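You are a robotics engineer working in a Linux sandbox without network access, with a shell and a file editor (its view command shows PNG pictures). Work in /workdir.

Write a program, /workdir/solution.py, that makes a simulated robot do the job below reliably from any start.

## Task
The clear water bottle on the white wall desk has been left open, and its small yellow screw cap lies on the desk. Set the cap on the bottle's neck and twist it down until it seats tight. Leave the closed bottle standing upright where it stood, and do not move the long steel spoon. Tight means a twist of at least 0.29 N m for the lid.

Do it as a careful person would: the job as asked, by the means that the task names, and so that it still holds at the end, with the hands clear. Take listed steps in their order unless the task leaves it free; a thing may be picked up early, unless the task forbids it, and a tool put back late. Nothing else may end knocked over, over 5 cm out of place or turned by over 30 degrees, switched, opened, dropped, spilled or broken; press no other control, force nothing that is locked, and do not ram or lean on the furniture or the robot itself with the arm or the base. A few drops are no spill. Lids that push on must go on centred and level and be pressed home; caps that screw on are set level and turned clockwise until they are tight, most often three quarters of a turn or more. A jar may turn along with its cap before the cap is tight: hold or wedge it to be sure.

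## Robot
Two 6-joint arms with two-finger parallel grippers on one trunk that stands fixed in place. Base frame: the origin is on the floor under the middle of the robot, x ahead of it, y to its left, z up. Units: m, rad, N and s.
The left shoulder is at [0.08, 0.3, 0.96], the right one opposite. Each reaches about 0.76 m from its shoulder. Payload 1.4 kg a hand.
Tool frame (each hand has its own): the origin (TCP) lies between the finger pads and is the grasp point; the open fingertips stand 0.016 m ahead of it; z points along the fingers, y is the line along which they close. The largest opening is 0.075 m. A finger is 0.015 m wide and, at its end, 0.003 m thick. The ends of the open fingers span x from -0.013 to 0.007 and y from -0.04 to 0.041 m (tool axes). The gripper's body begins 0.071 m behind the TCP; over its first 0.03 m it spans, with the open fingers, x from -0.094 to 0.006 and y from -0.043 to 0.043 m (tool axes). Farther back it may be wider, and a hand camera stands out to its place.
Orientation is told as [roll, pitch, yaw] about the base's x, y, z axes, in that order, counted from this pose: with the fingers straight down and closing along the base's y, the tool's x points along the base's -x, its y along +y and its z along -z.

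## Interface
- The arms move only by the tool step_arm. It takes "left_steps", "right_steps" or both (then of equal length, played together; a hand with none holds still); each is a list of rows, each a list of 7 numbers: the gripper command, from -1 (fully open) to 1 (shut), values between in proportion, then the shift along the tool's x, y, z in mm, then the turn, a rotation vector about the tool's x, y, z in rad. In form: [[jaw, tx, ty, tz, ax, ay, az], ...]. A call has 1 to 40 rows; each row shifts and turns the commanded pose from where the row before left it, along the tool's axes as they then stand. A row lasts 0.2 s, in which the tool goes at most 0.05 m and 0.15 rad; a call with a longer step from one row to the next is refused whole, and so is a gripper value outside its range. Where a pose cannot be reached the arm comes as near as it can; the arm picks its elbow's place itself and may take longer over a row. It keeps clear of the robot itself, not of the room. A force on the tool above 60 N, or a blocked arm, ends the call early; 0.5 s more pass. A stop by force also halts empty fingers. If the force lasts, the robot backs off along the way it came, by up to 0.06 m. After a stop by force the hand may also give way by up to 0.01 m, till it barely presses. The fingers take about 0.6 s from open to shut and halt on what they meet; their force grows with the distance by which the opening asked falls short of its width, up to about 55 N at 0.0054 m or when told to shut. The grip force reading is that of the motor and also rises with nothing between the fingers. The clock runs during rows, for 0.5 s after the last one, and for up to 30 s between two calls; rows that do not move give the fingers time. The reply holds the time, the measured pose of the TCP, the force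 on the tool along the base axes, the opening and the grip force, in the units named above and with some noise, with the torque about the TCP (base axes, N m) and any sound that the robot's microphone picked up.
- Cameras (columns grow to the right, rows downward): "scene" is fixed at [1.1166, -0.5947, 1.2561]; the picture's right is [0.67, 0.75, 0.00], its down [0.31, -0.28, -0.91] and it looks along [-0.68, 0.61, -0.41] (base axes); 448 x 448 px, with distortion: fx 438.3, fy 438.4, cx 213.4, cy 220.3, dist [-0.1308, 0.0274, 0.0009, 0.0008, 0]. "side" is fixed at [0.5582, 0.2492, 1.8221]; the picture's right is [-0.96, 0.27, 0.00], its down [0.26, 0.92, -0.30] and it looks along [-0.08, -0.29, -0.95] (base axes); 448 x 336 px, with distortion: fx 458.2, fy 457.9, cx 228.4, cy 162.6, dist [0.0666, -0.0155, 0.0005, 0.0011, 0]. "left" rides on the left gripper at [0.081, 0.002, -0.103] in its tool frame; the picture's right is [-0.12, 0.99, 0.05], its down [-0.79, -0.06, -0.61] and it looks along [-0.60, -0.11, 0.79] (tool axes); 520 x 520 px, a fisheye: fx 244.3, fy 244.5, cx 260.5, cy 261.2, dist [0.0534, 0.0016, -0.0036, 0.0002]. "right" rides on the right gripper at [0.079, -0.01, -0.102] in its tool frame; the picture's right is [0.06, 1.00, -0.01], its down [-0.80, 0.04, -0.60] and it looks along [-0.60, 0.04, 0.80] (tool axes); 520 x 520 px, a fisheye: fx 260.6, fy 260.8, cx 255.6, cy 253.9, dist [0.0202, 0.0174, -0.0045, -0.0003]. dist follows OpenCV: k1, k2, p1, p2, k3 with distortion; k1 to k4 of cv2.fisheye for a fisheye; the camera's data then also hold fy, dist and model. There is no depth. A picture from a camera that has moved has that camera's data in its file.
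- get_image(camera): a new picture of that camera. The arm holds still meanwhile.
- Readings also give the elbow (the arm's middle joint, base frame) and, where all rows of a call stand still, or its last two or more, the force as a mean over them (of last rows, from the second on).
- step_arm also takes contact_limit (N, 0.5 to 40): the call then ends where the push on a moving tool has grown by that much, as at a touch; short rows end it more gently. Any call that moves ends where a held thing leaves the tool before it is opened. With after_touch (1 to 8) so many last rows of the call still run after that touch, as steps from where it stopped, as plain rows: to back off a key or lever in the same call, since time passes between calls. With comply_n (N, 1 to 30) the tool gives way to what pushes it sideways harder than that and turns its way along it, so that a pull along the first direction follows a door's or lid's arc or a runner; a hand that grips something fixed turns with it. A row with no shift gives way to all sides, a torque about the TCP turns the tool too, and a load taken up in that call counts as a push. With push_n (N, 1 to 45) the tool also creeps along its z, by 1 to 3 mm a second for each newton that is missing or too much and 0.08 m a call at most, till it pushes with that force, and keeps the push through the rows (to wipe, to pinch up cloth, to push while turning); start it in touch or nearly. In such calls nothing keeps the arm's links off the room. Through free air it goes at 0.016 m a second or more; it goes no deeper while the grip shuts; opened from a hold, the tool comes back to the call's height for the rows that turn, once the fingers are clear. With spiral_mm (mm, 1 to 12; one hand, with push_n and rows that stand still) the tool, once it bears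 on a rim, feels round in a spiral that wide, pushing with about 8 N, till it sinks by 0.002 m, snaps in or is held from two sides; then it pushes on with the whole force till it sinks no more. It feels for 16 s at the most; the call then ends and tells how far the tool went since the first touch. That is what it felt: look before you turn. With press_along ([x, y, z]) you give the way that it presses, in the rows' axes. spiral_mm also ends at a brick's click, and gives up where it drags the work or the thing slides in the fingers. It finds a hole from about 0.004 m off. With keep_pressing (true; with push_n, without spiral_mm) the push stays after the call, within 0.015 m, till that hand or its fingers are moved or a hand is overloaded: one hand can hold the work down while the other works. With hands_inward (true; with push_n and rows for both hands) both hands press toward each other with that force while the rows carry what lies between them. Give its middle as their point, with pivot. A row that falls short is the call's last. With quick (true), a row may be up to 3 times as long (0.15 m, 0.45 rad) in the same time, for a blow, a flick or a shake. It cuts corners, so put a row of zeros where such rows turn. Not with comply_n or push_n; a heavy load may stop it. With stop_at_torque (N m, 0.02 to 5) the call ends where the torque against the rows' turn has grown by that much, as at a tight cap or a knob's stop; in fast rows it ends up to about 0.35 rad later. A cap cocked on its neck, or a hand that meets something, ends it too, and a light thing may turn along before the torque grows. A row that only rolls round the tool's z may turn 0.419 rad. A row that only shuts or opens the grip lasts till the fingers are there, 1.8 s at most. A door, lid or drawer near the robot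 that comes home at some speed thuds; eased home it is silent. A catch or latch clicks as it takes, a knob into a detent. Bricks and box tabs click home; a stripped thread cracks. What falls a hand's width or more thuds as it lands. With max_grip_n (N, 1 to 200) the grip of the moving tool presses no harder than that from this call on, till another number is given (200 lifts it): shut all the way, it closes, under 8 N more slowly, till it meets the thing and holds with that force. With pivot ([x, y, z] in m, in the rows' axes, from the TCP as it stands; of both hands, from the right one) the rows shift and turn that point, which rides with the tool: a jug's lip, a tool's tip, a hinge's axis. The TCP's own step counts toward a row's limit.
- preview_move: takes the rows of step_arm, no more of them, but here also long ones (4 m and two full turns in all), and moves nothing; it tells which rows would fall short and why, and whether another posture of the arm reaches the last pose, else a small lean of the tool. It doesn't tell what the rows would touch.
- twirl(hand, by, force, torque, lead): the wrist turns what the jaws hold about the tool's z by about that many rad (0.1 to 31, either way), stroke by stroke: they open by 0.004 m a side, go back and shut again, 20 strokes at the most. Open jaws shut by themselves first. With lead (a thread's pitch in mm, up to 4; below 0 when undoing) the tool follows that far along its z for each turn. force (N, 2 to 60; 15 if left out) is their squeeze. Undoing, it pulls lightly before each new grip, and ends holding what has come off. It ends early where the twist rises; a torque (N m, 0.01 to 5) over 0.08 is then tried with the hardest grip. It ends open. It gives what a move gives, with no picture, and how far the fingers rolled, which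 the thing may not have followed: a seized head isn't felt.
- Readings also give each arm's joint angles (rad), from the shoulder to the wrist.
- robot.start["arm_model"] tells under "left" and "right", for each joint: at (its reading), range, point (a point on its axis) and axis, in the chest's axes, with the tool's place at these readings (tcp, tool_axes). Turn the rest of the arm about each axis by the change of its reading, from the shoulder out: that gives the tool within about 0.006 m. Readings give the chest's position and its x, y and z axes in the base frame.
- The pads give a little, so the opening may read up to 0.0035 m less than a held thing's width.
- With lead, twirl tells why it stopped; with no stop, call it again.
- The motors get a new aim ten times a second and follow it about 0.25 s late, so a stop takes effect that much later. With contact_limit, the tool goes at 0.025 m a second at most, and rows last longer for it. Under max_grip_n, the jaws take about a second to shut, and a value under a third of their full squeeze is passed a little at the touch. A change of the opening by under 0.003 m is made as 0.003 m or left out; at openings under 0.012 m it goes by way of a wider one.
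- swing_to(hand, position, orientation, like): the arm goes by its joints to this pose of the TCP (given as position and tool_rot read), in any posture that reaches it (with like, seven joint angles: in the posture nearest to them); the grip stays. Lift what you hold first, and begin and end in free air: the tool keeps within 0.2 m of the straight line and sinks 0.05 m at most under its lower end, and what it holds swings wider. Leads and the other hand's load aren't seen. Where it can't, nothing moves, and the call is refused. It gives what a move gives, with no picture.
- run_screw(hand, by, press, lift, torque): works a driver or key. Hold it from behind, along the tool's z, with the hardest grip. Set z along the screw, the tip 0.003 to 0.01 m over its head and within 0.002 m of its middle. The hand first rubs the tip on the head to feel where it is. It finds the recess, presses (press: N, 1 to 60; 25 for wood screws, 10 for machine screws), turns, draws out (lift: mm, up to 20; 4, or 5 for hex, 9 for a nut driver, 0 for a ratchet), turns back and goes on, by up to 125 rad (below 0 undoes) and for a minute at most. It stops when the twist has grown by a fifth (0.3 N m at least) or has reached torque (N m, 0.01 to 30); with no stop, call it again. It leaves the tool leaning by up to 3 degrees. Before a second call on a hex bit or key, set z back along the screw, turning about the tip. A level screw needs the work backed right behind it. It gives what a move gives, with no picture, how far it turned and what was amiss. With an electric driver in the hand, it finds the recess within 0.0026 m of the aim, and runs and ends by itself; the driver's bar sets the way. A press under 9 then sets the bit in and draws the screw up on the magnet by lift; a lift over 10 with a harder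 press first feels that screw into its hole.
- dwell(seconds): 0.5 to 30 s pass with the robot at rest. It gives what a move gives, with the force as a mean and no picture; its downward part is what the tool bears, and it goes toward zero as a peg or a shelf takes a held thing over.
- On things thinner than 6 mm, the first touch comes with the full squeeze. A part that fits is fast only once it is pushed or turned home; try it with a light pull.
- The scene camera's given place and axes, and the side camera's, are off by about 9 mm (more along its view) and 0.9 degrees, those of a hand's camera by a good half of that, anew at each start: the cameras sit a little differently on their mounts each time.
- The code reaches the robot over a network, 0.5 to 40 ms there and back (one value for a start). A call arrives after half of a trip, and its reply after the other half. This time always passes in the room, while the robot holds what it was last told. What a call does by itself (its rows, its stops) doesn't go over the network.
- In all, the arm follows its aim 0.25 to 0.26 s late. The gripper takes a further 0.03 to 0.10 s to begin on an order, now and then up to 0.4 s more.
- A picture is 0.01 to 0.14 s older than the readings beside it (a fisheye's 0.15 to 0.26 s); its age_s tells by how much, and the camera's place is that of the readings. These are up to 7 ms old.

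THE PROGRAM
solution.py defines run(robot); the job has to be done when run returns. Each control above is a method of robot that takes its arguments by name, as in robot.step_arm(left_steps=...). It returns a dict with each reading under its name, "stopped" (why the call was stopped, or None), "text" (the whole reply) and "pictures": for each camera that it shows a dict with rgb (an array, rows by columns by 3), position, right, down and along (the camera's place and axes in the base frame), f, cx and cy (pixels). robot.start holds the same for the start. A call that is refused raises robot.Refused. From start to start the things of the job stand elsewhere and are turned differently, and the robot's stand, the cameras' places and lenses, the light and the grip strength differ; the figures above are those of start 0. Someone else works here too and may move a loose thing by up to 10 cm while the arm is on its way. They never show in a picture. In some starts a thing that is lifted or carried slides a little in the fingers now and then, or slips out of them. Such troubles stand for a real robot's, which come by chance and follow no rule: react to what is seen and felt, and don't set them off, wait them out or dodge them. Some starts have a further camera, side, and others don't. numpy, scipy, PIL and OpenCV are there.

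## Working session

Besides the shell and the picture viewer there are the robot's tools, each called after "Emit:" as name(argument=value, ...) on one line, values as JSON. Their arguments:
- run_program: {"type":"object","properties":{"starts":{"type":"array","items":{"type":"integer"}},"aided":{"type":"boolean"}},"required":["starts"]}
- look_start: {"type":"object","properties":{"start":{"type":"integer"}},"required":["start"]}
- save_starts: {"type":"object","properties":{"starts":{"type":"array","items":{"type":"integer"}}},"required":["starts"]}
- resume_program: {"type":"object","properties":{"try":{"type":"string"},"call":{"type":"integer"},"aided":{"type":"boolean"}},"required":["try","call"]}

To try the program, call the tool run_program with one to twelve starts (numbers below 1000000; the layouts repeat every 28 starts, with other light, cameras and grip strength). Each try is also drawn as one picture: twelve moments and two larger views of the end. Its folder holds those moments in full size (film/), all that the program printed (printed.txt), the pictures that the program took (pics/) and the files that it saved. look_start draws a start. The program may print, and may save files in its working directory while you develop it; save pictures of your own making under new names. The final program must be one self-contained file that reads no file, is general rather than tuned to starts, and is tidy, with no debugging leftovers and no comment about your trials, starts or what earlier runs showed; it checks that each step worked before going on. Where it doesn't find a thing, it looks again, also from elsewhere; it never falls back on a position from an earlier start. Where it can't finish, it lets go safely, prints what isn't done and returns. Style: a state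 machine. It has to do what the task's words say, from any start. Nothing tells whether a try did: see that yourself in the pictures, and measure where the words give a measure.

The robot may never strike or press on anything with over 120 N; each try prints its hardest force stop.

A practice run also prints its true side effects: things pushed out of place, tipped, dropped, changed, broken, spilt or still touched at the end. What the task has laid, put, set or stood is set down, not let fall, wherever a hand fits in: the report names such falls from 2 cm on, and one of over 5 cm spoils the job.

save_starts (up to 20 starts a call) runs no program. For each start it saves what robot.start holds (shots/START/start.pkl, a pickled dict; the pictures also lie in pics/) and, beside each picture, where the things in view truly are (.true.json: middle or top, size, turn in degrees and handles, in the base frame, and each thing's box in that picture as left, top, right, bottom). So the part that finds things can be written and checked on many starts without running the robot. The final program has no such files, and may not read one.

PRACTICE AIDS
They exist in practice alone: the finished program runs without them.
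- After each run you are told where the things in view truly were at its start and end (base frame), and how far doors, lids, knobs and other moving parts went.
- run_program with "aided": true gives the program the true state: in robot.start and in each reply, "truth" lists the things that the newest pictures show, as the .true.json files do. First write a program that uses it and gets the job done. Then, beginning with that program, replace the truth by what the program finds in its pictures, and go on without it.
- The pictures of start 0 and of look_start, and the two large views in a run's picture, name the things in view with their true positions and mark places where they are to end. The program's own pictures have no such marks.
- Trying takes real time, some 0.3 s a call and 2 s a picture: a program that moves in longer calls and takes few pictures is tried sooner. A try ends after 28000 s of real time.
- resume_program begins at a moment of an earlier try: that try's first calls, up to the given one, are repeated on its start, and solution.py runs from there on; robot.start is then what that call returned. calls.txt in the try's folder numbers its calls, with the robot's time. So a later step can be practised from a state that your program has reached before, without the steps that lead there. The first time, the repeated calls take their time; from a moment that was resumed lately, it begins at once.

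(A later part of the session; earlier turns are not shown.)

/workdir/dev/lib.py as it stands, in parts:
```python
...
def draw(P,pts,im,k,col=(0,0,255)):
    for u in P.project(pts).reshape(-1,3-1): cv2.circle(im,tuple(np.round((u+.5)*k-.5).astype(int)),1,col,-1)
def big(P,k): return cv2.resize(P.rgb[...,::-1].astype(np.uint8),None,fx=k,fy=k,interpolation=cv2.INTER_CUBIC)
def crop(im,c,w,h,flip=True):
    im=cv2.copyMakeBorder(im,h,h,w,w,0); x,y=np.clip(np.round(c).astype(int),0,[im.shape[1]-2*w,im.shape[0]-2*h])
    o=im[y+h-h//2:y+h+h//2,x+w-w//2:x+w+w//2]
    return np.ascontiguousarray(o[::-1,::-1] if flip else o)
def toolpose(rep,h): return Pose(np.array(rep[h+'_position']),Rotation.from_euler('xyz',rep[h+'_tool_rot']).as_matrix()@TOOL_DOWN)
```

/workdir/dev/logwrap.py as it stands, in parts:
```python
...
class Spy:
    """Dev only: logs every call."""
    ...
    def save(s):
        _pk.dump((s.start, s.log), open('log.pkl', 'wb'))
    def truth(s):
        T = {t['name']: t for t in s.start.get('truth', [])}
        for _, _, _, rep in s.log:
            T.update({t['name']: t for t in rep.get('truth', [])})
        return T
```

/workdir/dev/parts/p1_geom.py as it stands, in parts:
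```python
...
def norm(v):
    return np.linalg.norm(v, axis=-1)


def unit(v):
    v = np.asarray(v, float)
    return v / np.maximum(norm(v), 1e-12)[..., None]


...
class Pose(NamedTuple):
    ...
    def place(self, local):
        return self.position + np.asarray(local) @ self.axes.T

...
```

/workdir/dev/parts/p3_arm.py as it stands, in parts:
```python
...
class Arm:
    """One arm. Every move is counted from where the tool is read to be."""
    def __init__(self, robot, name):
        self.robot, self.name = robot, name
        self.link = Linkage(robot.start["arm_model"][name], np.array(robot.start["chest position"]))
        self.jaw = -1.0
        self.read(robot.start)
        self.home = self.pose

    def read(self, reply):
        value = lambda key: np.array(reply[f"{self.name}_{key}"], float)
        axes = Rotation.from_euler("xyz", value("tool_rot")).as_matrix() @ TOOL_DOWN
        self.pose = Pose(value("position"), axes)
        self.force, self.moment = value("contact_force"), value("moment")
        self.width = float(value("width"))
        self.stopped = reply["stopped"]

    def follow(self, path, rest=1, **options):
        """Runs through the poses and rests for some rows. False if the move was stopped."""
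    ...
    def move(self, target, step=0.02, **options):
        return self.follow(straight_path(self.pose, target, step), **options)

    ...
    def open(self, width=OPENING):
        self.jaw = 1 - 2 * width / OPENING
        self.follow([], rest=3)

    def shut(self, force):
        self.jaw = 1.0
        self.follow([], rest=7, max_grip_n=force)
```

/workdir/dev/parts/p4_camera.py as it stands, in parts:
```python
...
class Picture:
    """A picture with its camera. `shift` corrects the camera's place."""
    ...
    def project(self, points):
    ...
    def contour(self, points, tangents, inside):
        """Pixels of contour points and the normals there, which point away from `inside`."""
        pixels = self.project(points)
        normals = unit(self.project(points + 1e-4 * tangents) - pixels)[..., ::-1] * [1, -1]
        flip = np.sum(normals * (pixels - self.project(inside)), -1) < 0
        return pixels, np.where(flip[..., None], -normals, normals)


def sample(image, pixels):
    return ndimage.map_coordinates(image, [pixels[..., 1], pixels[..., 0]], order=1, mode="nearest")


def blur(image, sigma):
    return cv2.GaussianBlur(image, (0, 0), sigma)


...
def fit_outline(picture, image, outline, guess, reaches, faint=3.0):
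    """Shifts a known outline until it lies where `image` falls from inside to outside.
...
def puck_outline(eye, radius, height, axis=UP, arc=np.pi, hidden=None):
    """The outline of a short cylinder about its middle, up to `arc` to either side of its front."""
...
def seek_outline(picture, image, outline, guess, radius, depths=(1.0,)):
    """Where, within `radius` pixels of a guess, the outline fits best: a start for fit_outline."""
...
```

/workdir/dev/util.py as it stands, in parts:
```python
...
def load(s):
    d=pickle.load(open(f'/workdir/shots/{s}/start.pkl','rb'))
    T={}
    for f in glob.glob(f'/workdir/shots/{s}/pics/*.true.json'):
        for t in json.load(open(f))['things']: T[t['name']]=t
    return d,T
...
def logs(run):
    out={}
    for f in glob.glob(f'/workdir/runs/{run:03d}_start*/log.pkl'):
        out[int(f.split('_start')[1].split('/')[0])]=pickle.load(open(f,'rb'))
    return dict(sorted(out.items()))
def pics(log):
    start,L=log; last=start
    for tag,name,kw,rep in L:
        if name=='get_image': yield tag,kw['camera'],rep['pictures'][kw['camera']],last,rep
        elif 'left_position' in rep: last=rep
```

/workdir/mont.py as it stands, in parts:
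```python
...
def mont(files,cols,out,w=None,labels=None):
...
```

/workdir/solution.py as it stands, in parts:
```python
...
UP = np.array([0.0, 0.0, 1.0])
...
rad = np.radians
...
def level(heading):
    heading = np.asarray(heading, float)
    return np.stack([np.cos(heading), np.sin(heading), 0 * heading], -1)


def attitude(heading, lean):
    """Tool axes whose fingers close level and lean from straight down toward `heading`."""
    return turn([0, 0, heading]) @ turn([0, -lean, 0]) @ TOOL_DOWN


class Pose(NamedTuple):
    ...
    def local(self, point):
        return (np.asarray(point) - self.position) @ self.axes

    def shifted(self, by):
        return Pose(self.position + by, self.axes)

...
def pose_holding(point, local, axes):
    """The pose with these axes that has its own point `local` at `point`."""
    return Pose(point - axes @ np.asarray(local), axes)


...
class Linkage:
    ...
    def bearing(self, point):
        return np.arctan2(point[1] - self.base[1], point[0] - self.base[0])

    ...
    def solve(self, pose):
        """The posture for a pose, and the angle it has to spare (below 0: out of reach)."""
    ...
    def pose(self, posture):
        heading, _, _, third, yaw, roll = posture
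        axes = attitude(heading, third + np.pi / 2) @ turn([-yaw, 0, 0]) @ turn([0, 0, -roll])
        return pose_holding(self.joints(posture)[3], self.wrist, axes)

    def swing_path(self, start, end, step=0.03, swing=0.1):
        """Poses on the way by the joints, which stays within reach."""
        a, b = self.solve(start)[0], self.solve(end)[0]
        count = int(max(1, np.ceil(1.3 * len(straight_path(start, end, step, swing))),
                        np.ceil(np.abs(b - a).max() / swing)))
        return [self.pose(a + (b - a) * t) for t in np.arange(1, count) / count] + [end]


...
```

```bash
cd /workdir && cat dev/util.py dev/lib.py dev/logwrap.py dev/e2.py mont.py
```

```text
import pickle,json,glob,os,numpy as np,cv2,sys
sys.path.insert(0,'/workdir')
from mont import mont
def load(s):
    d=pickle.load(open(f'/workdir/shots/{s}/start.pkl','rb'))
    T={}
    for f in glob.glob(f'/workdir/shots/{s}/pics/*.true.json'):
        for t in json.load(open(f))['things']: T[t['name']]=t
    return d,T
def project(p,X):
    X=np.asarray(X,float); R=np.array([p['right'],p['down'],p['along']])
    c=(X-np.array(p['position']))@R.T; k=p['dist']
    if p['model']=='fisheye':
        r=np.hypot(c[...,0],c[...,1])+1e-12; t=np.arctan2(r,c[...,2]); t2=t*t
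        td=t*(1+t2*(k[0]+t2*(k[1]+t2*(k[2]+t2*k[3]))))
        x,y=c[...,0]*td/r,c[...,1]*td/r
    else:
        z=np.maximum(c[...,2],1e-3); a,b=c[...,0]/z,c[...,1]/z; r2=a*a+b*b
        g=1+r2*(k[0]+r2*(k[1]+r2*k[4]))
        x=a*g+2*k[2]*a*b+k[3]*(r2+2*a*a); y=b*g+k[2]*(r2+2*b*b)+2*k[3]*a*b
        x=np.where(r2>2,1e3,x)
    return np.stack([p['f']*x+p['cx'],p['fy']*y+p['cy']],-1)
def logs(run):
    out={}
    for f in glob.glob(f'/workdir/runs/{run:03d}_start*/log.pkl'):
        out[int(f.split('_start')[1].split('/')[0])]=pickle.load(open(f,'rb'))
    return dict(sorted(out.items()))
def pics(log):
    start,L=log; last=start
    for tag,name,kw,rep in L:
        if name=='get_image': yield tag,kw['camera'],rep['pictures'][kw['camera']],last,rep
        elif 'left_position' in rep: last=rep
from util import *
import glob
for _f in sorted(glob.glob('/workdir/dev/parts/p*.py')): exec(compile(open(_f).read(),_f,'exec'))
def draw(P,pts,im,k,col=(0,0,255)):
    for u in P.project(pts).reshape(-1,3-1): cv2.circle(im,tuple(np.round((u+.5)*k-.5).astype(int)),1,col,-1)
def big(P,k): return cv2.resize(P.rgb[...,::-1].astype(np.uint8),None,fx=k,fy=k,interpolation=cv2.INTER_CUBIC)
def crop(im,c,w,h,flip=True):
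    im=cv2.copyMakeBorder(im,h,h,w,w,0); x,y=np.clip(np.round(c).astype(int),0,[im.shape[1]-2*w,im.shape[0]-2*h])
    o=im[y+h-h//2:y+h+h//2,x+w-w//2:x+w+w//2]
    return np.ascontiguousarray(o[::-1,::-1] if flip else o)
def toolpose(rep,h): return Pose(np.array(rep[h+'_position']),Rotation.from_euler('xyz',rep[h+'_tool_rot']).as_matrix()@TOOL_DOWN)


import pickle as _pk
class Spy:
    """Dev only: logs every call."""
    def __init__(s, robot):
        s._r = robot; s.start = robot.start; s.Refused = robot.Refused; s.log = []; s.tag = ''
    def __getattr__(s, name):
        f = getattr(s._r, name)
        def call(**kw):
            rep = f(**kw); s.log.append((s.tag, name, kw, rep)); return rep
        return call
    def save(s):
        _pk.dump((s.start, s.log), open('log.pkl', 'wb'))
    def truth(s):
        T = {t['name']: t for t in s.start.get('truth', [])}
        for _, _, _, rep in s.log:
            T.update({t['name']: t for t in rep.get('truth', [])})
        return T

def run(robot):
    robot=Spy(robot); T=robot.truth()
    B=np.array(T['water bottle']['centre']); top=B+[0,0,0.1065]
    s=1 if B[1]>-0.05 else -1
    N,F=[Arm(robot,n) for n in (('left','right') if s>0 else ('right','left'))]
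    def go(a,p,tag):
        print(tag,a.link.solve(p)[1])
        a.follow(a.link.swing_path(a.pose,p),rest=2); robot.tag=tag; robot.get_image(camera=a.name)
    try:
        for a in (N,F):
            p=a.pose.position; hd=a.link.bearing(p)
            a.move(Pose(p+[0,0,0.13],attitude(hd,rad(10))))
        go(N,Pose(np.array([0.40,0.24*s,1.06]),attitude(rad(-15*s),rad(28))),'surveyN')
        go(F,Pose(np.array([0.36,-0.12*s,1.05]),attitude(rad(40*s),rad(28))),'surveyF')
        hd=N.link.bearing(B); r=N.link.distance(B)
        lean=next(l for l in range(20,80,2) if N.link.solve(Pose(top+UP*0.07,attitude(hd,rad(l))))[1]>0.15)
        go(N,Pose(top+UP*0.08-level(hd)*0.07,attitude(hd,rad(lean))),'far')
        go(N,Pose(top+UP*0.055,attitude(hd,rad(lean))),'over')
        go(N,Pose(top+UP*0.05,attitude(hd-rad(30*s),rad(lean+4))),'over2')
        go(N,Pose(top+UP*0.05,attitude(hd+rad(20*s),rad(lean+4))),'over3')
        go(N,Pose(top+UP*0.04-level(hd)*0.03,attitude(hd,rad(max(lean,45)))),'pre')
        go(N,Pose(np.array([0.36,0.33*s,1.10]),attitude(rad(0),rad(35))),'away')
        hd=F.link.bearing(B); r=F.link.distance(B)
        go(F,Pose(B-level(hd)*0.2+UP*0.08,attitude(hd,rad(55))),'Ffar')
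        go(F,Pose(B-level(hd)*max(0.1,r-0.68)+UP*0.025,attitude(hd,rad(68))),'Fnear')
    finally:
        robot.save()
import sys,cv2,numpy as np
def mont(files,cols,out,w=None,labels=None):
    ims=[cv2.imread(f) if isinstance(f,str) else f for f in files]
    ims=[i if i is not None else np.zeros((100,100,3),np.uint8) for i in ims]
    if w: ims=[cv2.resize(i,(w,int(i.shape[0]*w/i.shape[1])),interpolation=cv2.INTER_AREA if w<i.shape[1] else cv2.INTER_CUBIC) for i in ims]
    H=max(i.shape[0] for i in ims);W=max(i.shape[1] for i in ims)
    rows=(len(ims)+cols-1)//cols
    M=np.zeros((rows*H,cols*W,3),np.uint8)
    for k,i in enumerate(ims):
        y,x=k//cols*H,k%cols*W
        M[y:y+i.shape[0],x:x+i.shape[1]]=i
        if labels: cv2.putText(M,str(labels[k]),(x+4,y+16),0,0.5,(0,0,255),2)
    cv2.imwrite(out,M)
```

View /workdir/start0/pics/000_scene.png

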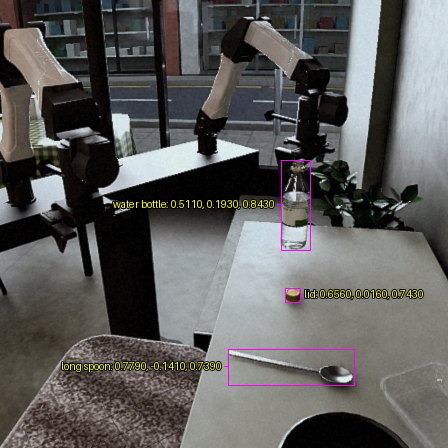

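```bash
cd /workdir && cat > dev/v1.py <<'EOF'
from lib import *
L=logs(4)
for s in (0,):
    ims=[];lab=[]
    for tag,cam,p,last,rep in pics(L[s]):
        ims.append(np.ascontiguousarray(p['rgb'][::-1,::-1,::-1]));lab.append(tag)
    mont(ims,4,'/workdir/m1.png',w=420,labels=lab)
EOF
cd dev && python v1.py; ls /workdir/runs/004_start0; cat /workdir/shots/0/pics/*scene.true.json | head -c 3000
```

```text
calls.txt
film
film.png
log.pkl
pics
printed.txt
solution.py
{"time_s": 0.0, "things": [{"name": "water bottle", "centre": [0.511, 0.193, 0.843], "size": [0.064, 0.064, 0.213], "yaw": 108.0, "tilt": 0, "foot_top_z": [0.737, 0.95], "box": [281, 160, 310, 250]}, {"name": "long spoon", "centre": [0.779, -0.141, 0.739], "size": [0.207, 0.038, 0.007], "yaw": 29.0, "tilt": 1, "foot_top_z": [0.733, 0.745], "box": [228, 349, 354, 385]}, {"name": "lid", "centre": [0.656, 0.016, 0.743], "size": [0.032, 0.032, 0.013], "yaw": -51.0, "tilt": 0, "foot_top_z": [0.737, 0.75], "box": [285, 288, 300, 302]}]}
```

View /workdir/m1.png

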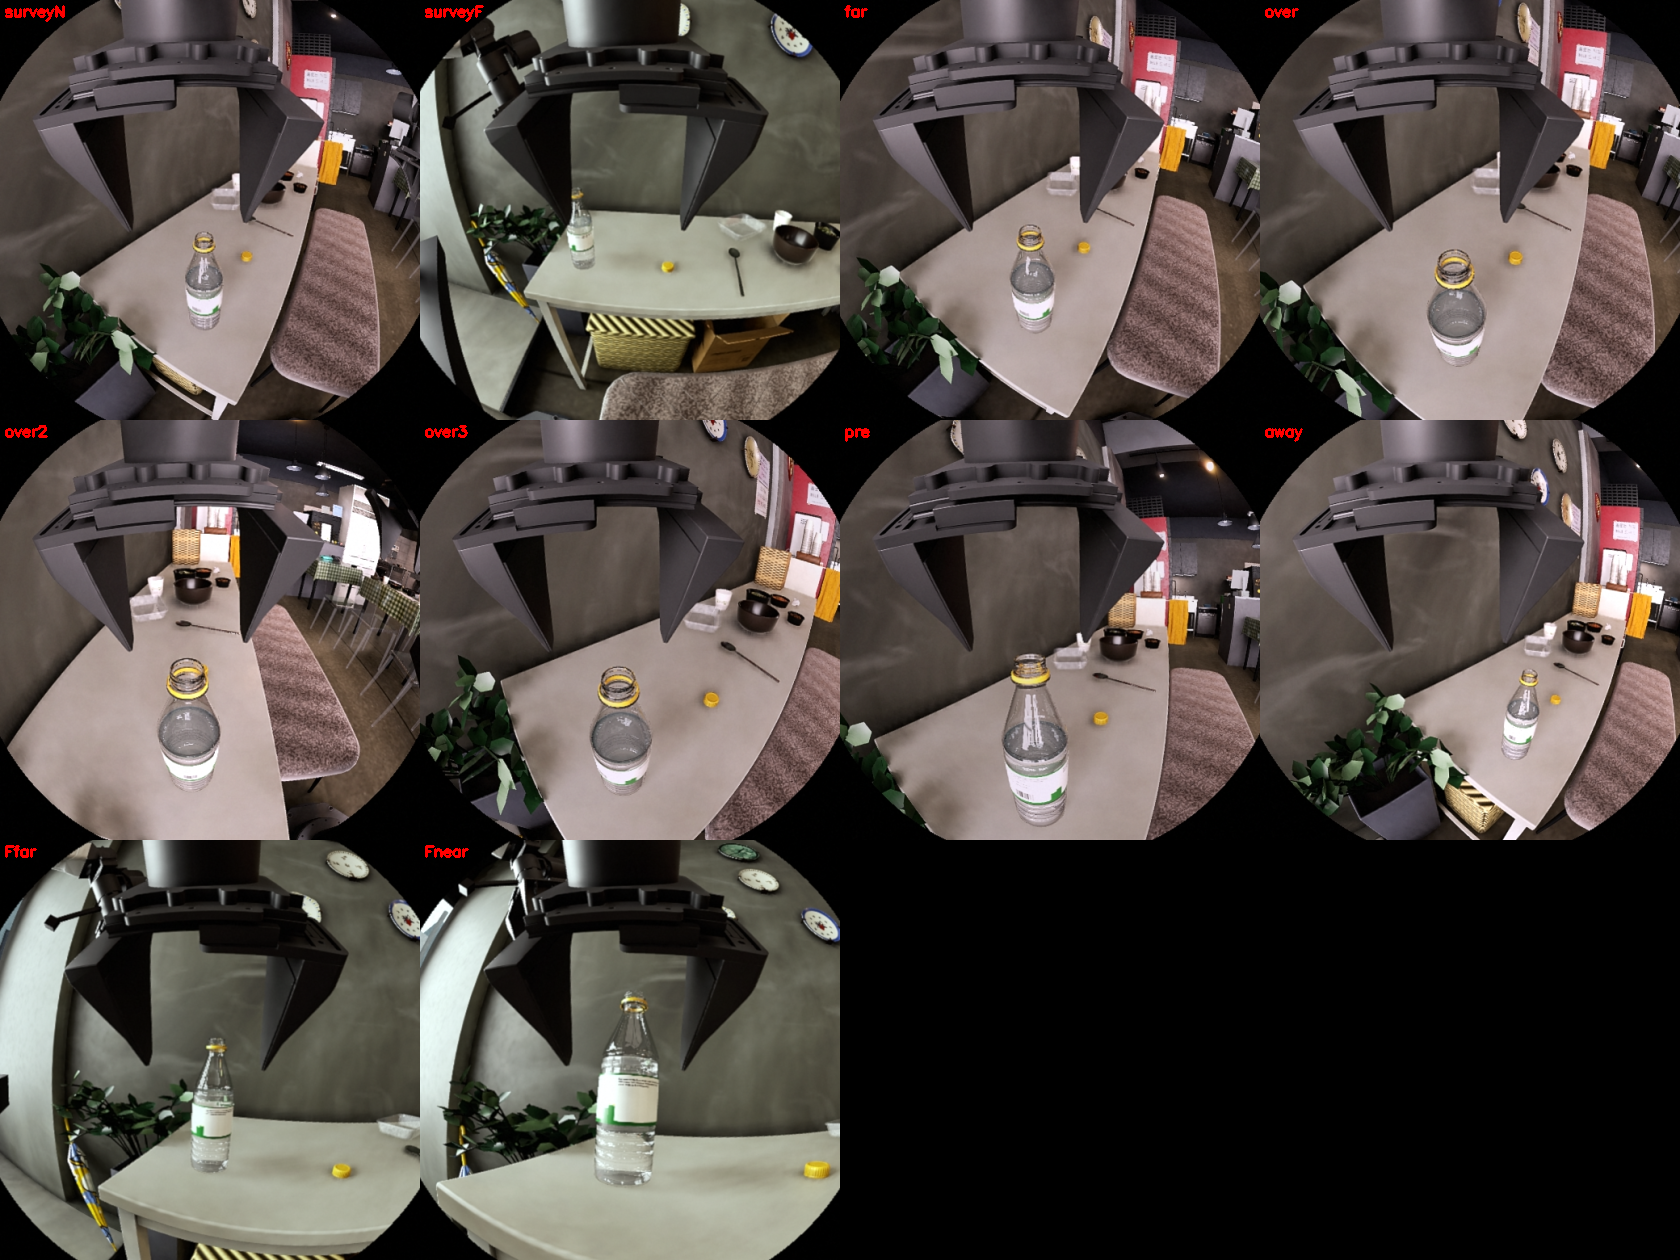

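```bash
cd /workdir/dev && cat > t10.py <<'EOF'
from lib import *
L=logs(4)
def finger_lines(width=0.075):
    h=width/2
    segs=[]
    for s in (-1,1):
        P=np.array([(-0.045,h,-0.022),(-0.003,h,0.016),(0.005,h,0.016),(0.005,h+0.0025,0.016),(0.005,h+0.0065,-0.008),(0.005,h+0.0225,-0.05)])*[1,s,1]
        segs.append(P)
    return segs
ims=[];lab=[]
for s in (0,2,5,9,11,12):
  for cam in ('left','right'):
    acc=[]
    for tag,c,p,last,rep in pics(L[s]):
        if c==cam: acc.append(p['rgb'].astype(np.float32)); pp,ll=p,last
    m=np.mean(acc,0); q=dict(pp); q['rgb']=np.clip((m/255)**0.6*255,0,255)
    P=Picture(q); T=toolpose(ll,cam); k=3
    im=big(P,k)
    for seg in finger_lines():
        for a,b in zip(seg,seg[1:]): draw(P,T.place(np.linspace(a,b,6)),im,k)
    ims.append(crop(im,P.project(T.position)*k+[0,100],800,480)); lab.append(f'{s} {cam}')
mont(ims,3,'/workdir/m1.png',w=600,labels=lab)
EOF
python t10.py
```

```text
(no output)
```

View /workdir/m1.png

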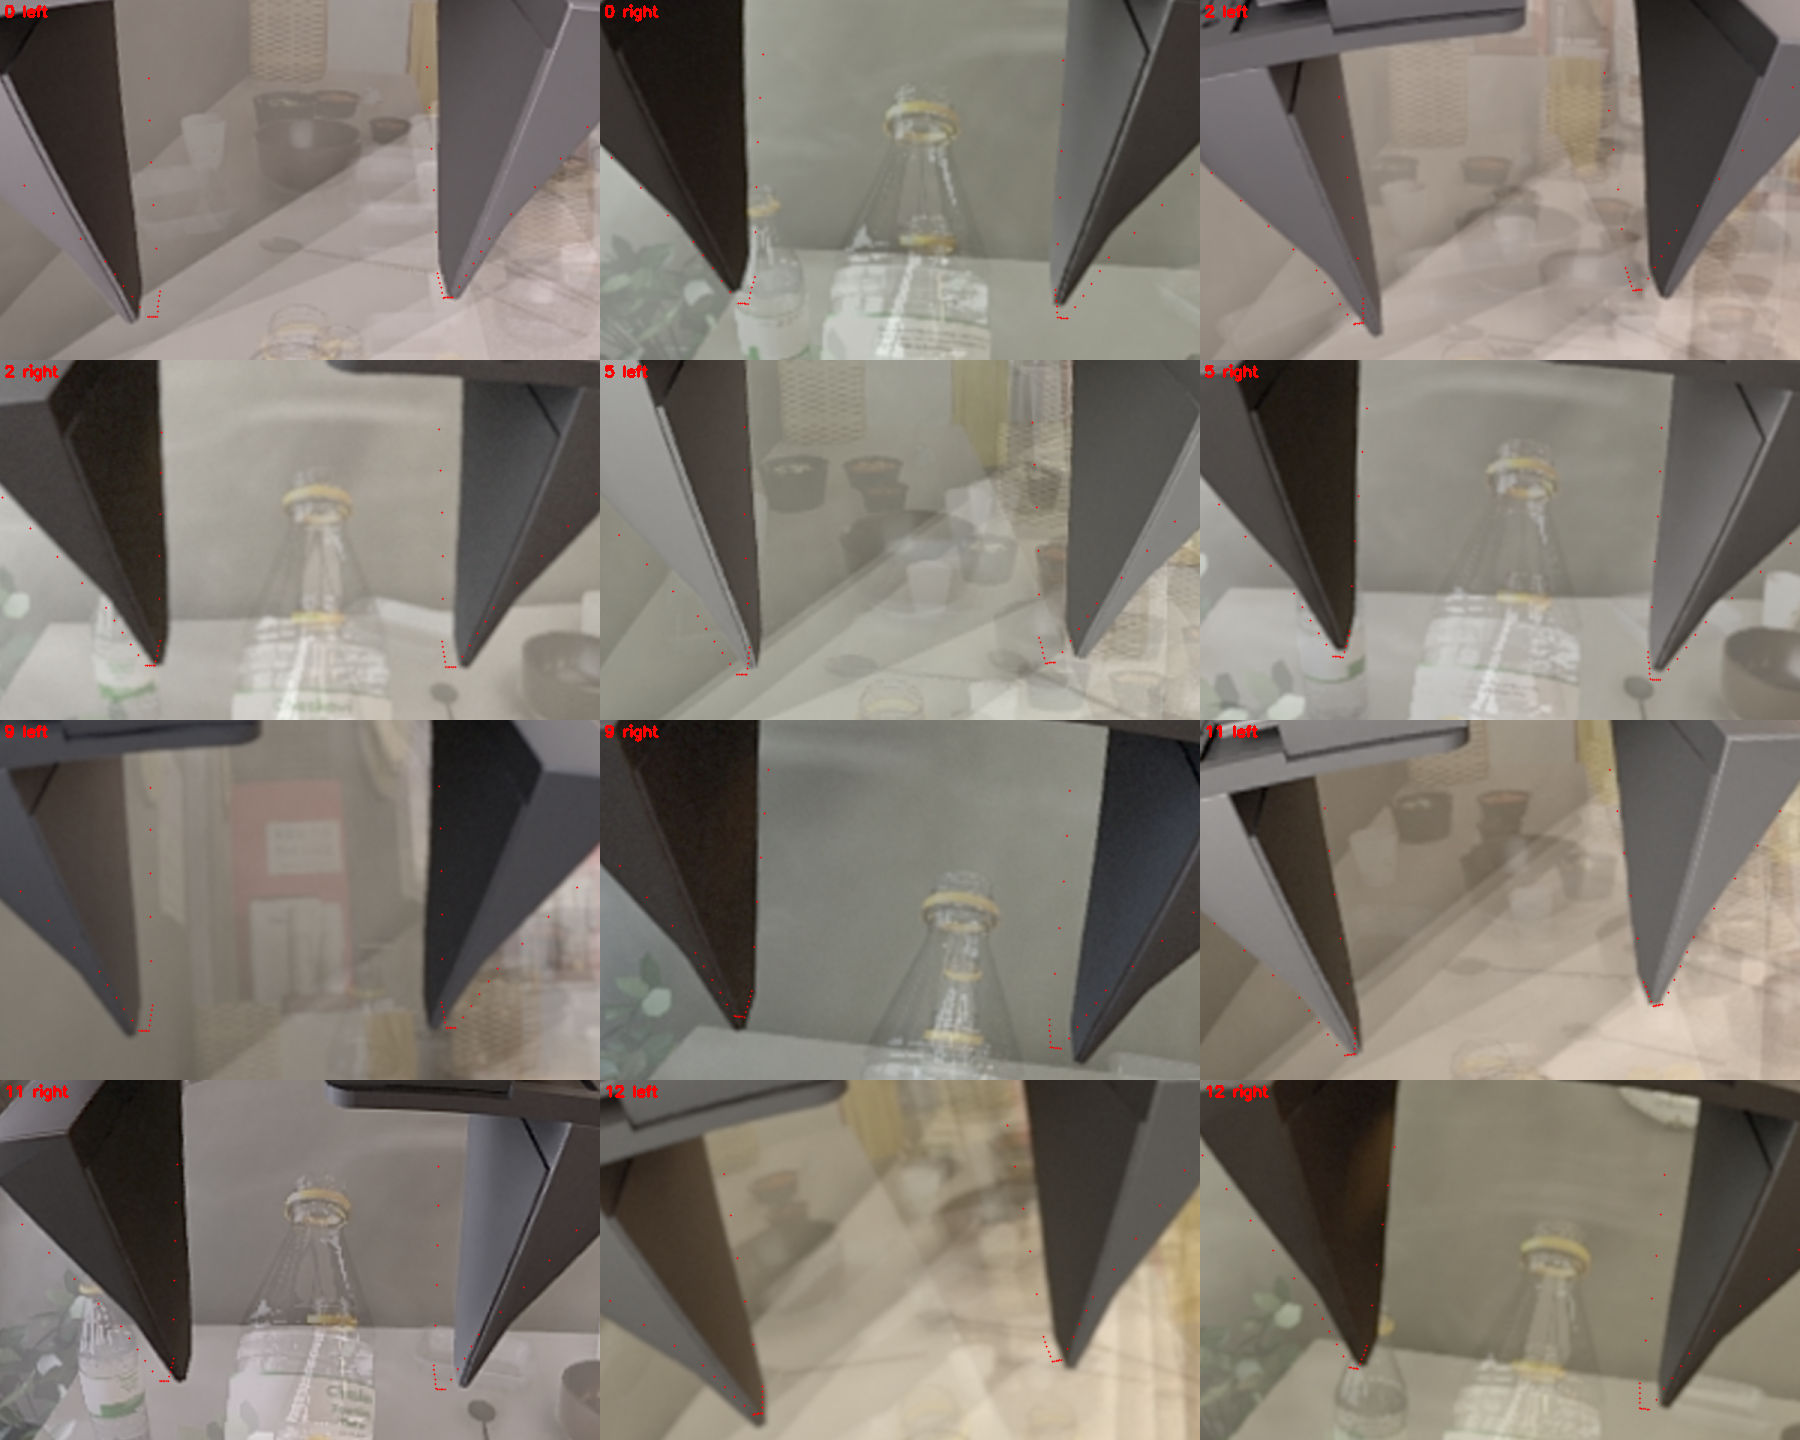

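```bash
cd /workdir/dev && cat > t11.py <<'EOF'
from lib import *
import time
from scipy.optimize import minimize
L=logs(4)
FING=np.array([(-0.045,0.0375,-0.022),(-0.004,0.0375,0.016),(0.005,0.0375,0.016),(0.005,0.0395,0.016),(0.005,0.044,-0.008),(0.005,0.056,-0.04)])
def outline(F):
    pts=[];tan=[]
    for s in (-1,1):
        P=F*[1,s,1]
        for a,b,n in zip(P,P[1:],(14,4,3,9,7)):
            t=(np.arange(n)+.5)/n; pts.append(a+(b-a)*t[:,None]); tan.append(np.tile(unit(b-a),(n,1)))
    return np.concatenate(pts),np.concatenate(tan)
def edge_tensor(rgbs):
    J=0
    for rgb in rgbs:
        g=np.sqrt(blur(rgb.astype(np.float32),0.7)+4)
        gx,gy=cv2.Sobel(g,cv2.CV_32F,1,0)/8,cv2.Sobel(g,cv2.CV_32F,0,1)/8
        j=np.stack([(gx*gx).mean(-1),(gx*gy).mean(-1),(gy*gy).mean(-1)],-1)
        m=np.sqrt(j[...,0]+j[...,2])+1e-6
        J=J+j*(np.sqrt(m)/m**2)[...,None]
    return J/len(rgbs)
def score(P,T,J,F,shifts):
    pts,tan=outline(F)
    W=T.place(pts); px,n=P.contour(W,tan@T.axes.T,T.position)
    q=P.project(W-(shifts@T.axes.T)[:,None])
    v=[sample(J[...,i],q) for i in range(3)]
    return (v[0]*n[:,0]**2+2*v[1]*n[:,0]*n[:,1]+v[2]*n[:,1]**2).mean(1)
def calib(P,T,J,F):
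    best=np.zeros(3); 
    for reach,n in ((0.011,11),(0.0012,4),(0.0004,3)):
        a=np.linspace(-reach,reach,2*n+1); g=best+np.stack(np.meshgrid(a,a,a),-1).reshape(-1,3)
        sc=score(P,T,J,F,g); best=g[sc.argmax()]
    return best,sc.max()
D=[]
for s in L:
  for cam in ('left','right'):
    acc=[]
    for tag,c,p,last,rep in pics(L[s]):
        if c==cam: acc.append(p['rgb']); pp,ll=p,last
    P=Picture(pp); T=toolpose(ll,cam); J=edge_tensor(acc)
    D.append((s,cam,P,T,J,acc,pp))
if __name__=='__main__':
  F=FING.copy()
  for it in range(4):
    S=np.array([calib(P,T,J,F)[0] for s,cam,P,T,J,acc,pp in D])
    print(it,'mean',S.mean(0).round(4),'sd',S.std(0).round(4))
    def mk(v):
        G=F.copy(); G[0,0]+=v[0]; G[1,0]+=v[1]; G[3,1]+=v[2]; G[4,1]+=v[3]; G[4,2]+=v[4]; G[5,1]+=v[5]; G[2:4,0]+=v[6]; G[4,0]+=v[7]; return G
    f=lambda v:-np.mean([score(P,T,J,mk(v/1000),sh[None])[0] for (s,cam,P,T,J,acc,pp),sh in zip(D,S)])+1e-4*v@v
    r=minimize(f,np.zeros(8),method='Powell',options=dict(maxfev=300)); F=mk(r.x/1000); print(r.fun,F.round(4).tolist())
  for (s,cam,P,T,J,acc,pp) in D:
    t=time.time(); b,sc=calib(P,T,J,F); t=time.time()-t
    one=np.array([calib(P,T,edge_tensor([a]),F)[0] for a in acc[:3]])
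    print(s,cam,(b*1000).round(1),round(sc,2),round(t,2),((one-b)*1000).round(1).tolist())
EOF
python t11.py
```

```text
0 mean [-0.0015  0.0008  0.0018] sd [0.0043 0.0037 0.0046]
-1.0397381404357382 [[-0.0361, 0.0375, -0.022], [-0.0085, 0.0375, 0.016], [0.005, 0.0375, 0.016], [0.005, 0.0396, 0.016], [0.0049, 0.0438, -0.008], [0.005, 0.0564, -0.04]]
1 mean [-0.0014  0.0008  0.0016] sd [0.0043 0.0037 0.0046]
-1.0522059076109485 [[-0.0356, 0.0375, -0.022], [-0.0086, 0.0375, 0.016], [0.0049, 0.0375, 0.016], [0.0049, 0.0397, 0.016], [0.0049, 0.0438, -0.0081], [0.005, 0.0564, -0.04]]
2 mean [-0.0014  0.0008  0.0015] sd [0.0043 0.0037 0.0046]
-1.052641482350346 [[-0.0355, 0.0375, -0.022], [-0.0086, 0.0375, 0.016], [0.0049, 0.0375, 0.016], [0.0049, 0.0397, 0.016], [0.0049, 0.0438, -0.0081], [0.005, 0.0564, -0.04]]
3 mean [-0.0014  0.0008  0.0015] sd [0.0043 0.0037 0.0046]
-1.0527953091934006 [[-0.0355, 0.0375, -0.022], [-0.0086, 0.0375, 0.016], [0.0049, 0.0375, 0.016], [0.0049, 0.0397, 0.016], [0.0049, 0.0438, -0.0082], [0.005, 0.0564, -0.04]]
0 left [-7.4 -2.3 10. ] 0.93 0.14 [[-0.0, -0.1, 0.1], [0.0, 0.0, 0.0], [0.0, 0.0, 0.3]]
0 right [ 0.7 -1.7  4. ] 1.12 0.13 [[0.1, 0.1, -0.1], [0.0, 0.0, 0.0], [0.0, 0.0, 0.0]]
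2 left [-7.   5.1  3.9] 0.99 0.14 [[-0.1, 0.0, 0.2], [0.2, 0.0, -0.7], [-0.1, 0.0, 0.1]]
2 right [-2.   3.   3.3] 1.28 0.13 [[-0.1, 0.0, 0.1], [0.0, 0.0, 0.1], [0.0, 0.0, 0.1]]
5 left [-4.8  4.7  8.8] 0.92 0.13 [[0.0, 0.0, -0.1], [0.0, 0.0, 0.0], [-0.0, 0.0, -0.1]]
5 right [1.2 0.1 1.5] 1.17 0.14 [[-0.0, 0.0, -0.2], [0.0, 0.0, 0.0], [0.0, 0.0, 0.0]]
9 left [-0.3 -4.5 -1.1] 0.92 0.13 [[0.0, 0.0, 0.2], [0.0, 0.0, -0.1], [0.0, 0.0, 0.0]]
9 right [-8.5  3.2  7.8] 1.15 0.13 [[0.2, 0.0, -0.7], [0.0, 0.0, 0.0], [0.0, 0.0, 0.0]]
11 left [ 1.7  0.3 -2.8] 0.95 0.13 [[0.0, 0.0, 0.0], [0.0, 0.1, -0.1], [0.0, 0.0, -0.0]]
11 right [-1.4  5.3  2.2] 1.16 0.13 [[-0.1, 0.1, 0.5], [0.0, 0.0, 0.1], [0.0, 0.0, 0.0]]
12 left [-5.9  1.3  4. ] 0.96 0.13 [[-0.1, -0.1, 0.2], [-0.1, 0.0, 0.5], [0.2, -0.1, -0.3]]
12 right [-2.7  4.   6. ] 1.16 0.13 [[0.0, 0.0, -0.2], [0.0, 0.0, 0.0], [0.0, 0.0, 0.0]]
19 left [ 4.6  5.9 -1.4] 1.14 0.13 [[0.1, 0.1, -0.7], [0.0, 0.0, 0.0], [-0.1, 0.0, 0.4]]
19 right [-4.1 -2.5 -3.6] 1.27 0.13 [[0.0, 0.1, -0.1], [0.1, 0.0, -0.3], [0.0, 0.0, 0.2]]
20 left [-0.2 -1.   4.2] 0.78 0.13 [[-0.1, 0.0, -0.3], [0.0, 0.0, 0.0], [0.2, 0.0, -0.0]]
20 right [ 1.4  3.  -4.1] 1.16 0.13 [[0.1, -0.1, -0.4], [0.0, 0.0, 0.2], [0.0, 0.0, 0.0]]
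22 left [-5.1 -3.5  8. ] 0.91 0.13 [[-0.2, 0.1, 0.2], [0.0, 0.0, -0.3], [-0.0, 0.1, -0.3]]
22 right [ 3.6 -3.   1.6] 1.07 0.13 [[0.0, 0.1, -0.5], [-0.0, 0.0, 0.2], [-0.0, -0.1, 0.2]]
23 left [-3.5 -3.9  0.2] 1.08 0.13 [[0.1, 0.0, -0.6], [0.0, 0.0, 0.1], [0.0, 0.0, 0.1]]
23 right [-2.4  5.2 -0.4] 1.15 0.13 [[0.0, 0.0, 0.0], [0.0, 0.0, 0.0], [0.0, 0.0, 0.0]]
24 left [-4.8  6.5 -2.3] 0.87 0.14 [[-0.2, -0.0, -0.6], [-0.2, 0.1, 0.9], [0.1, 0.0, -0.1]]
24 right [ 7.3 -6.3 -7.3] 0.97 0.14 [[0.1, -0.1, -0.4], [0.0, 0.0, 0.0], [0.0, 0.0, 0.0]]
27 left [-1.4 -0.6 -0.8] 0.95 0.14 [[-0.2, -0.1, 0.0], [-0.1, 0.0, 0.5], [-0.0, 0.1, 0.2]]
27 right [ 7.6  0.7 -6. ] 1.19 0.15 [[0.0, 0.0, -0.5], [0.0, 0.0, 0.1], [0.0, 0.0, 0.1]]
```

```bash
cd /workdir/dev
cat > t12.py <<'EOF'
from lib import *
for s in range(28):
    d,T=load(s)
    if 'lid' not in T: 
        d2,T2=load(s+28) if s+28<40 else (None,{})
        if 'lid' in T2: T['lid']=T2['lid']
        else: T['lid']={'centre':[0.635,0.145,0.74]}
    B=np.array(T['water bottle']['centre'][:2]); C=np.array(T['lid']['centre'][:2]); S=np.array(T.get('long spoon',{'centre':[0,0,0]})['centre'][:2])
    n=np.array([0.06,0.3]); f=np.array([0.06,-0.3])
    u=unit(C-n); rel=B-n
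    print(s,B,C,S,'rN %.3f rF %.3f capN %.3f capF %.3f along %.3f lat %.3f  BC %.3f'%(norm(B-n),norm(B-f),norm(C-n),norm(C-f),rel@u,u[0]*rel[1]-u[1]*rel[0],norm(B-C)), np.round(d['left_position'],2))
EOF
python t12.py; cat topview.py
```

```text
0 [0.511 0.193] [0.656 0.016] [ 0.779 -0.141] rN 0.464 rF 0.668 capN 0.660 capF 0.675 along 0.453 lat 0.097  BC 0.229 [0.4  0.3  0.89]
1 [0.715 0.107] [0.64  0.021] [ 0.762 -0.136] rN 0.683 rF 0.771 capN 0.644 capF 0.663 along 0.674 lat 0.110  BC 0.114 [0.4  0.3  0.88]
2 [0.525 0.261] [0.623 0.132] [ 0.771 -0.002] rN 0.467 rF 0.729 capN 0.588 capF 0.710 along 0.457 lat 0.096  BC 0.162 [0.4  0.3  0.89]
3 [0.553 0.21 ] [0.603 0.087] [ 0.742 -0.057] rN 0.501 rF 0.709 capN 0.583 capF 0.667 along 0.492 lat 0.096  BC 0.133 [0.4  0.3  0.89]
4 [0.478 0.316] [0.635 0.145] [0.792 0.018] rN 0.418 rF 0.744 capN 0.596 capF 0.727 along 0.399 lat 0.124  BC 0.232 [0.2  0.62 0.89]
5 [0.505 0.233] [0.581 0.14 ] [0.733 0.01 ] rN 0.450 rF 0.694 capN 0.545 capF 0.682 along 0.445 lat 0.067  BC 0.120 [0.31 0.3  0.89]
6 [0.519 0.048] [0.609 0.079] [ 0.747 -0.066] rN 0.524 rF 0.576 capN 0.592 capF 0.667 along 0.520 lat -0.062  BC 0.095 [0.4  0.3  0.89]
7 [0.579 0.096] [0.638 0.046] [ 0.766 -0.108] rN 0.558 rF 0.653 capN 0.631 capF 0.674 along 0.557 lat 0.022  BC 0.077 [0.4  0.3  0.89]
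8 [0.584 0.259] [0.616 0.149] [0.769 0.021] rN 0.526 rF 0.766 capN 0.576 capF 0.715 along 0.516 lat 0.098  BC 0.115 [0.4  0.3  0.89]
9 [0.65  0.102] [0.572 0.037] [ 0.699 -0.117] rN 0.622 rF 0.714 capN 0.576 capF 0.613 along 0.615 lat 0.093  BC 0.102 [0.4  0.3  0.88]
10 [0.643 0.192] [0.659 0.063] [ 0.791 -0.087] rN 0.593 rF 0.763 capN 0.644 capF 0.700 along 0.582 lat 0.114  BC 0.130 [0.4  0.3  0.88]
11 [0.462 0.267] [0.622 0.111] [ 0.763 -0.031] rN 0.403 rF 0.695 capN 0.593 capF 0.696 along 0.392 lat 0.097  BC 0.223 [0.31 0.3  0.89]
12 [0.49  0.156] [0.643 0.091] [ 0.783 -0.051] rN 0.453 rF 0.627 capN 0.619 capF 0.702 along 0.453 lat 0.010  BC 0.166 [0.4  0.3  0.89]
13 [0.607 0.134] [0.544 0.076] [ 0.686 -0.064] rN 0.572 rF 0.698 capN 0.533 capF 0.613 along 0.566 lat 0.079  BC 0.086 [0.4  0.3  0.89]
14 [0.612 0.228] [0.623 0.067] [ 0.758 -0.08 ] rN 0.557 rF 0.764 capN 0.609 capF 0.672 along 0.538 lat 0.145  BC 0.161 [0.39 0.3  0.89]
15 [0.492 0.118] [0.558 0.001] [ 0.683 -0.155] rN 0.469 rF 0.601 capN 0.581 capF 0.582 along 0.464 lat 0.066  BC 0.134 [0.4  0.3  0.89]
16 [0.546 0.188] [0.601 0.084] [ 0.74 -0.06] rN 0.499 rF 0.689 capN 0.583 capF 0.663 along 0.493 lat 0.076  BC 0.118 [0.4  0.3  0.88]
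17 [0.478 0.3  ] [0.559 0.1  ] [ 0.71 -0.03] rN 0.418 rF 0.731 capN 0.538 capF 0.640 along 0.388 lat 0.156  BC 0.216 [0.31 0.3  0.88]
18 [0.503 0.151] [0.603 0.053] [ 0.737 -0.094] rN 0.467 rF 0.632 capN 0.597 capF 0.648 along 0.465 lat 0.048  BC 0.140 [0.4  0.3  0.88]
19 [0.509 0.021] [ 0.589 -0.003] [ 0.711 -0.161] rN 0.529 rF 0.552 capN 0.610 capF 0.607 along 0.528 lat -0.019  BC 0.084 [0.4 0.3 0.9]
20 [0.568 0.261] [0.604 0.051] [ 0.736 -0.099] rN 0.509 rF 0.757 capN 0.598 capF 0.647 along 0.478 lat 0.176  BC 0.213 [0.4  0.3  0.88]
21 [0.404 0.036] [0.562 0.   ] [ 0.69  -0.154] rN 0.434 rF 0.481 capN 0.585 capF 0.585 along 0.431 lat -0.050  BC 0.162 [0.4  0.3  0.89]
22 [0.525 0.261] [0.581 0.14 ] [0.736 0.015] rN 0.467 rF 0.729 capN 0.545 capF 0.682 along 0.456 lat 0.099  BC 0.133 [0.4  0.3  0.89]
23 [0.733 0.126] [0.662 0.067] [ 0.796 -0.081] rN 0.695 rF 0.796 capN 0.646 capF 0.705 along 0.690 lat 0.081  BC 0.092 [0.4  0.3  0.88]
24 [ 0.488 -0.135] [ 0.483 -0.351] [ 0.487 -0.551] rN 0.610 rF 0.459 capN 0.776 capF 0.426 along 0.598 lat 0.122  BC 0.216 [0.4  0.3  0.89]
25 [0.571 0.208] [0.656 0.101] [ 0.795 -0.043] rN 0.519 rF 0.721 capN 0.628 capF 0.718 along 0.514 lat 0.075  BC 0.137 [0.4  0.3  0.88]
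26 [0.611 0.216] [0.563 0.136] [0.719 0.011] rN 0.557 rF 0.755 capN 0.529 capF 0.666 along 0.550 lat 0.091  BC 0.093 [0.4  0.3  0.88]
27 [0.456 0.11 ] [0.548 0.058] [ 0.69  -0.082] rN 0.439 rF 0.570 capN 0.545 capF 0.605 along 0.439 lat 0.006  BC 0.106 [0.4  0.3  0.89]
from util import *
ims=[]
for s in range(28):
    d,T=load(s); z=T['water bottle']['foot_top_z'][0]
    res=0.003
    xs=np.arange(1.0,0.0,-res); ys=np.arange(0.7,-0.5,-res)
    X,Y=np.meshgrid(xs,ys,indexing='ij')
    P=np.stack([X,Y,X*0+z],-1)
    p=d['pictures']['side']; uv=project(p,P).astype(np.float32)
    im=cv2.remap(p['rgb'][...,::-1],uv[...,0],uv[...,1],cv2.INTER_LINEAR).copy()
    px=lambda x,y:(int((0.7-y)/res),int((1.0-x)/res))
    cv2.circle(im,px(0.06,0.3),int(0.41/res),(255,0,0),1); cv2.circle(im,px(0.06,-0.3),int(0.41/res),(0,0,255),1)
    cv2.circle(im,px(0.06,0.3),int(0.63/res),(255,128,0),1); cv2.circle(im,px(0.06,-0.3),int(0.63/res),(0,128,255),1); cv2.circle(im,px(0.06,-0.3),int(0.73/res),(0,200,255),1)
    cv2.circle(im,px(*T['water bottle']['centre'][:2]),11,(0,255,0),1)
    ims.append(im)
mont(ims,5,'/workdir/m1.png',labels=list(range(28)))
```

```bash
cd /workdir/dev && cat >> parts/p4_camera.py <<'EOF'


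# an open finger's outline as the hand's camera sees it: slanted edge, tip and back (tool axes)
FINGER_OUTLINE = np.array([[-0.0355, 0.038, -0.022], [-0.0086, 0.038, 0.016], [0.005, 0.038, 0.016],
                           [0.005, 0.0402, 0.016], [0.005, 0.0443, -0.008], [0.005, 0.057, -0.04]])


def mount_error(picture, tool):
    """How far the hand's camera sits from where it is said to be (tool axes), told by the open fingers."""
    points, tangents = [], []
    for corners in (FINGER_OUTLINE, FINGER_OUTLINE * [1, -1, 1]):
        for a, b, count in zip(corners, corners[1:], (14, 4, 3, 9, 7)):
            points += [a + (b - a) * (i + 0.5) / count for i in range(count)]
            tangents += [unit(b - a)] * count
    points = tool.place(points)
    normals = picture.contour(points, np.array(tangents) @ tool.axes.T, tool.position)[1]
    image = np.sqrt(blur(picture.rgb, 0.7) + 4)
    dx, dy = cv2.Sobel(image, cv2.CV_32F, 1, 0), cv2.Sobel(image, cv2.CV_32F, 0, 1)
    products = np.stack([dx * dx, 2 * dx * dy, dy * dy]).mean(-1) / ((dx * dx + dy * dy).mean(-1) + 1e-6) ** 0.75
    weights = normals[:, 0] ** 2, normals[:, 0] * normals[:, 1], normals[:, 1] ** 2
    best = np.zeros(3)
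    for reach, count in ((0.014, 29), (0.0012, 9), (0.0004, 7)):
        steps = np.linspace(-reach, reach, count)
        shifts = best + np.stack(np.meshgrid(steps, steps, steps), -1).reshape(-1, 3)
        pixels = picture.project(points - (shifts @ tool.axes.T)[:, None])
        best = shifts[np.argmax(sum(sample(image, pixels) @ weight for image, weight in zip(products, weights)))]
    return best
EOF
python - <<'EOF'
import re
p='/workdir/dev/parts/p3_arm.py'
s=open(p).read()
s=s.replace("""        self.jaw = -1.0
        self.read""","""        self.jaw = -1.0
        self.mount = None
        self.read""")
s=s.rstrip('\n')+'''

    def look(self):
        """A picture of the hand's camera. The first is taken with open fingers and shows how the camera sits."""
        data = self.robot.get_image(camera=self.name)["pictures"][self.name]
        if self.mount is None:
            self.mount = mount_error(Picture(data), self.pose)
        return Picture(data, self.pose.axes @ self.mount)
'''
open(p,'w').write(s+'\n')
EOF
cat > e3.py <<'EOF'

def fit_cap(P, guess, axis=UP, radius=25):
    o=puck_outline(P.position,CAP_RADIUS,CAP_HEIGHT,axis)
    g=seek_outline(P,P.yellow,o,guess,radius,(0.85,0.92,1,1.08,1.16)) if radius else guess
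    return fit_outline(P,P.yellow,o,g,(4,3,2,2))
def mm(v): return np.round(np.asarray(v)*1000,1).tolist()
def run(robot):
    robot=Spy(robot); T=robot.truth()
    B=np.array(T['water bottle']['centre']); C=np.array(T['lid']['centre'])
    s=1 if B[1]>-0.05 else -1
    N,F=[Arm(robot,n) for n in (('left','right') if s>0 else ('right','left'))]
    def go(a,p,tag):
        a.follow(a.link.swing_path(a.pose,p),rest=2); robot.tag=tag; return a.look()
    try:
        for a in (N,F):
            p=a.pose.position; hd=a.link.bearing(p)
            a.move(Pose(p+[0,0,0.13],attitude(hd,rad(10))))
        go(N,Pose(np.array([0.40,0.24*s,1.06]),attitude(rad(-15*s),rad(28))),'surveyN')
        print(mm(N.mount))
        hd=N.link.bearing(C)
        lean=next(l for l in range(20,80,2) if min(N.link.solve(Pose(C+UP*h,attitude(hd,rad(l))))[1] for h in (0,0.08))>0.15)
        print('lean',lean)
        A=attitude(hd,rad(lean))
        grip=A.T@(level(hd)*0.006+UP*(-0.0165+0.005))
        go(N,Pose(np.array([*C[:2],1.02])-0.08*level(hd),A),'high')
        P=go(N,Pose(C+UP*0.10-0.02*level(hd),A),'cap10'); 
        for h in (0.04,0.02,0.008,0.003,0.0):
            f=fit_cap(P,C); C=f.point
            print(robot.tag,mm(C),mm(N.pose.local(C)-grip),round(f.share,2),round(f.contrast),N.force)
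            N.move(pose_holding(C+UP*h,grip,A),step=0.01); robot.tag='h%d'%(h*1000)
            if h==0.02: N.open(0.05)
            P=N.look()
        f=fit_cap(P,C); C=f.point
        print(robot.tag,mm(C),mm(N.pose.local(C)-grip),round(f.share,2),round(f.contrast),N.force)
        N.shut(25); robot.tag='shut'; P=N.look(); f=fit_cap(P,C)
        print(robot.tag,N.width,mm(N.pose.local(f.point)-grip),round(f.share,2),N.force)
        N.move(N.pose.shifted(UP*0.05),step=0.01); robot.tag='lift'; P=N.look(); f=fit_cap(P,N.pose.place(grip))
        print(robot.tag,N.width,mm(N.pose.local(f.point)-grip),round(f.share,2),N.force)
    finally:
        robot.save()
EOF
cat parts/p*.py logwrap.py e3.py > ../solution.py
```

```text
(no output)
```

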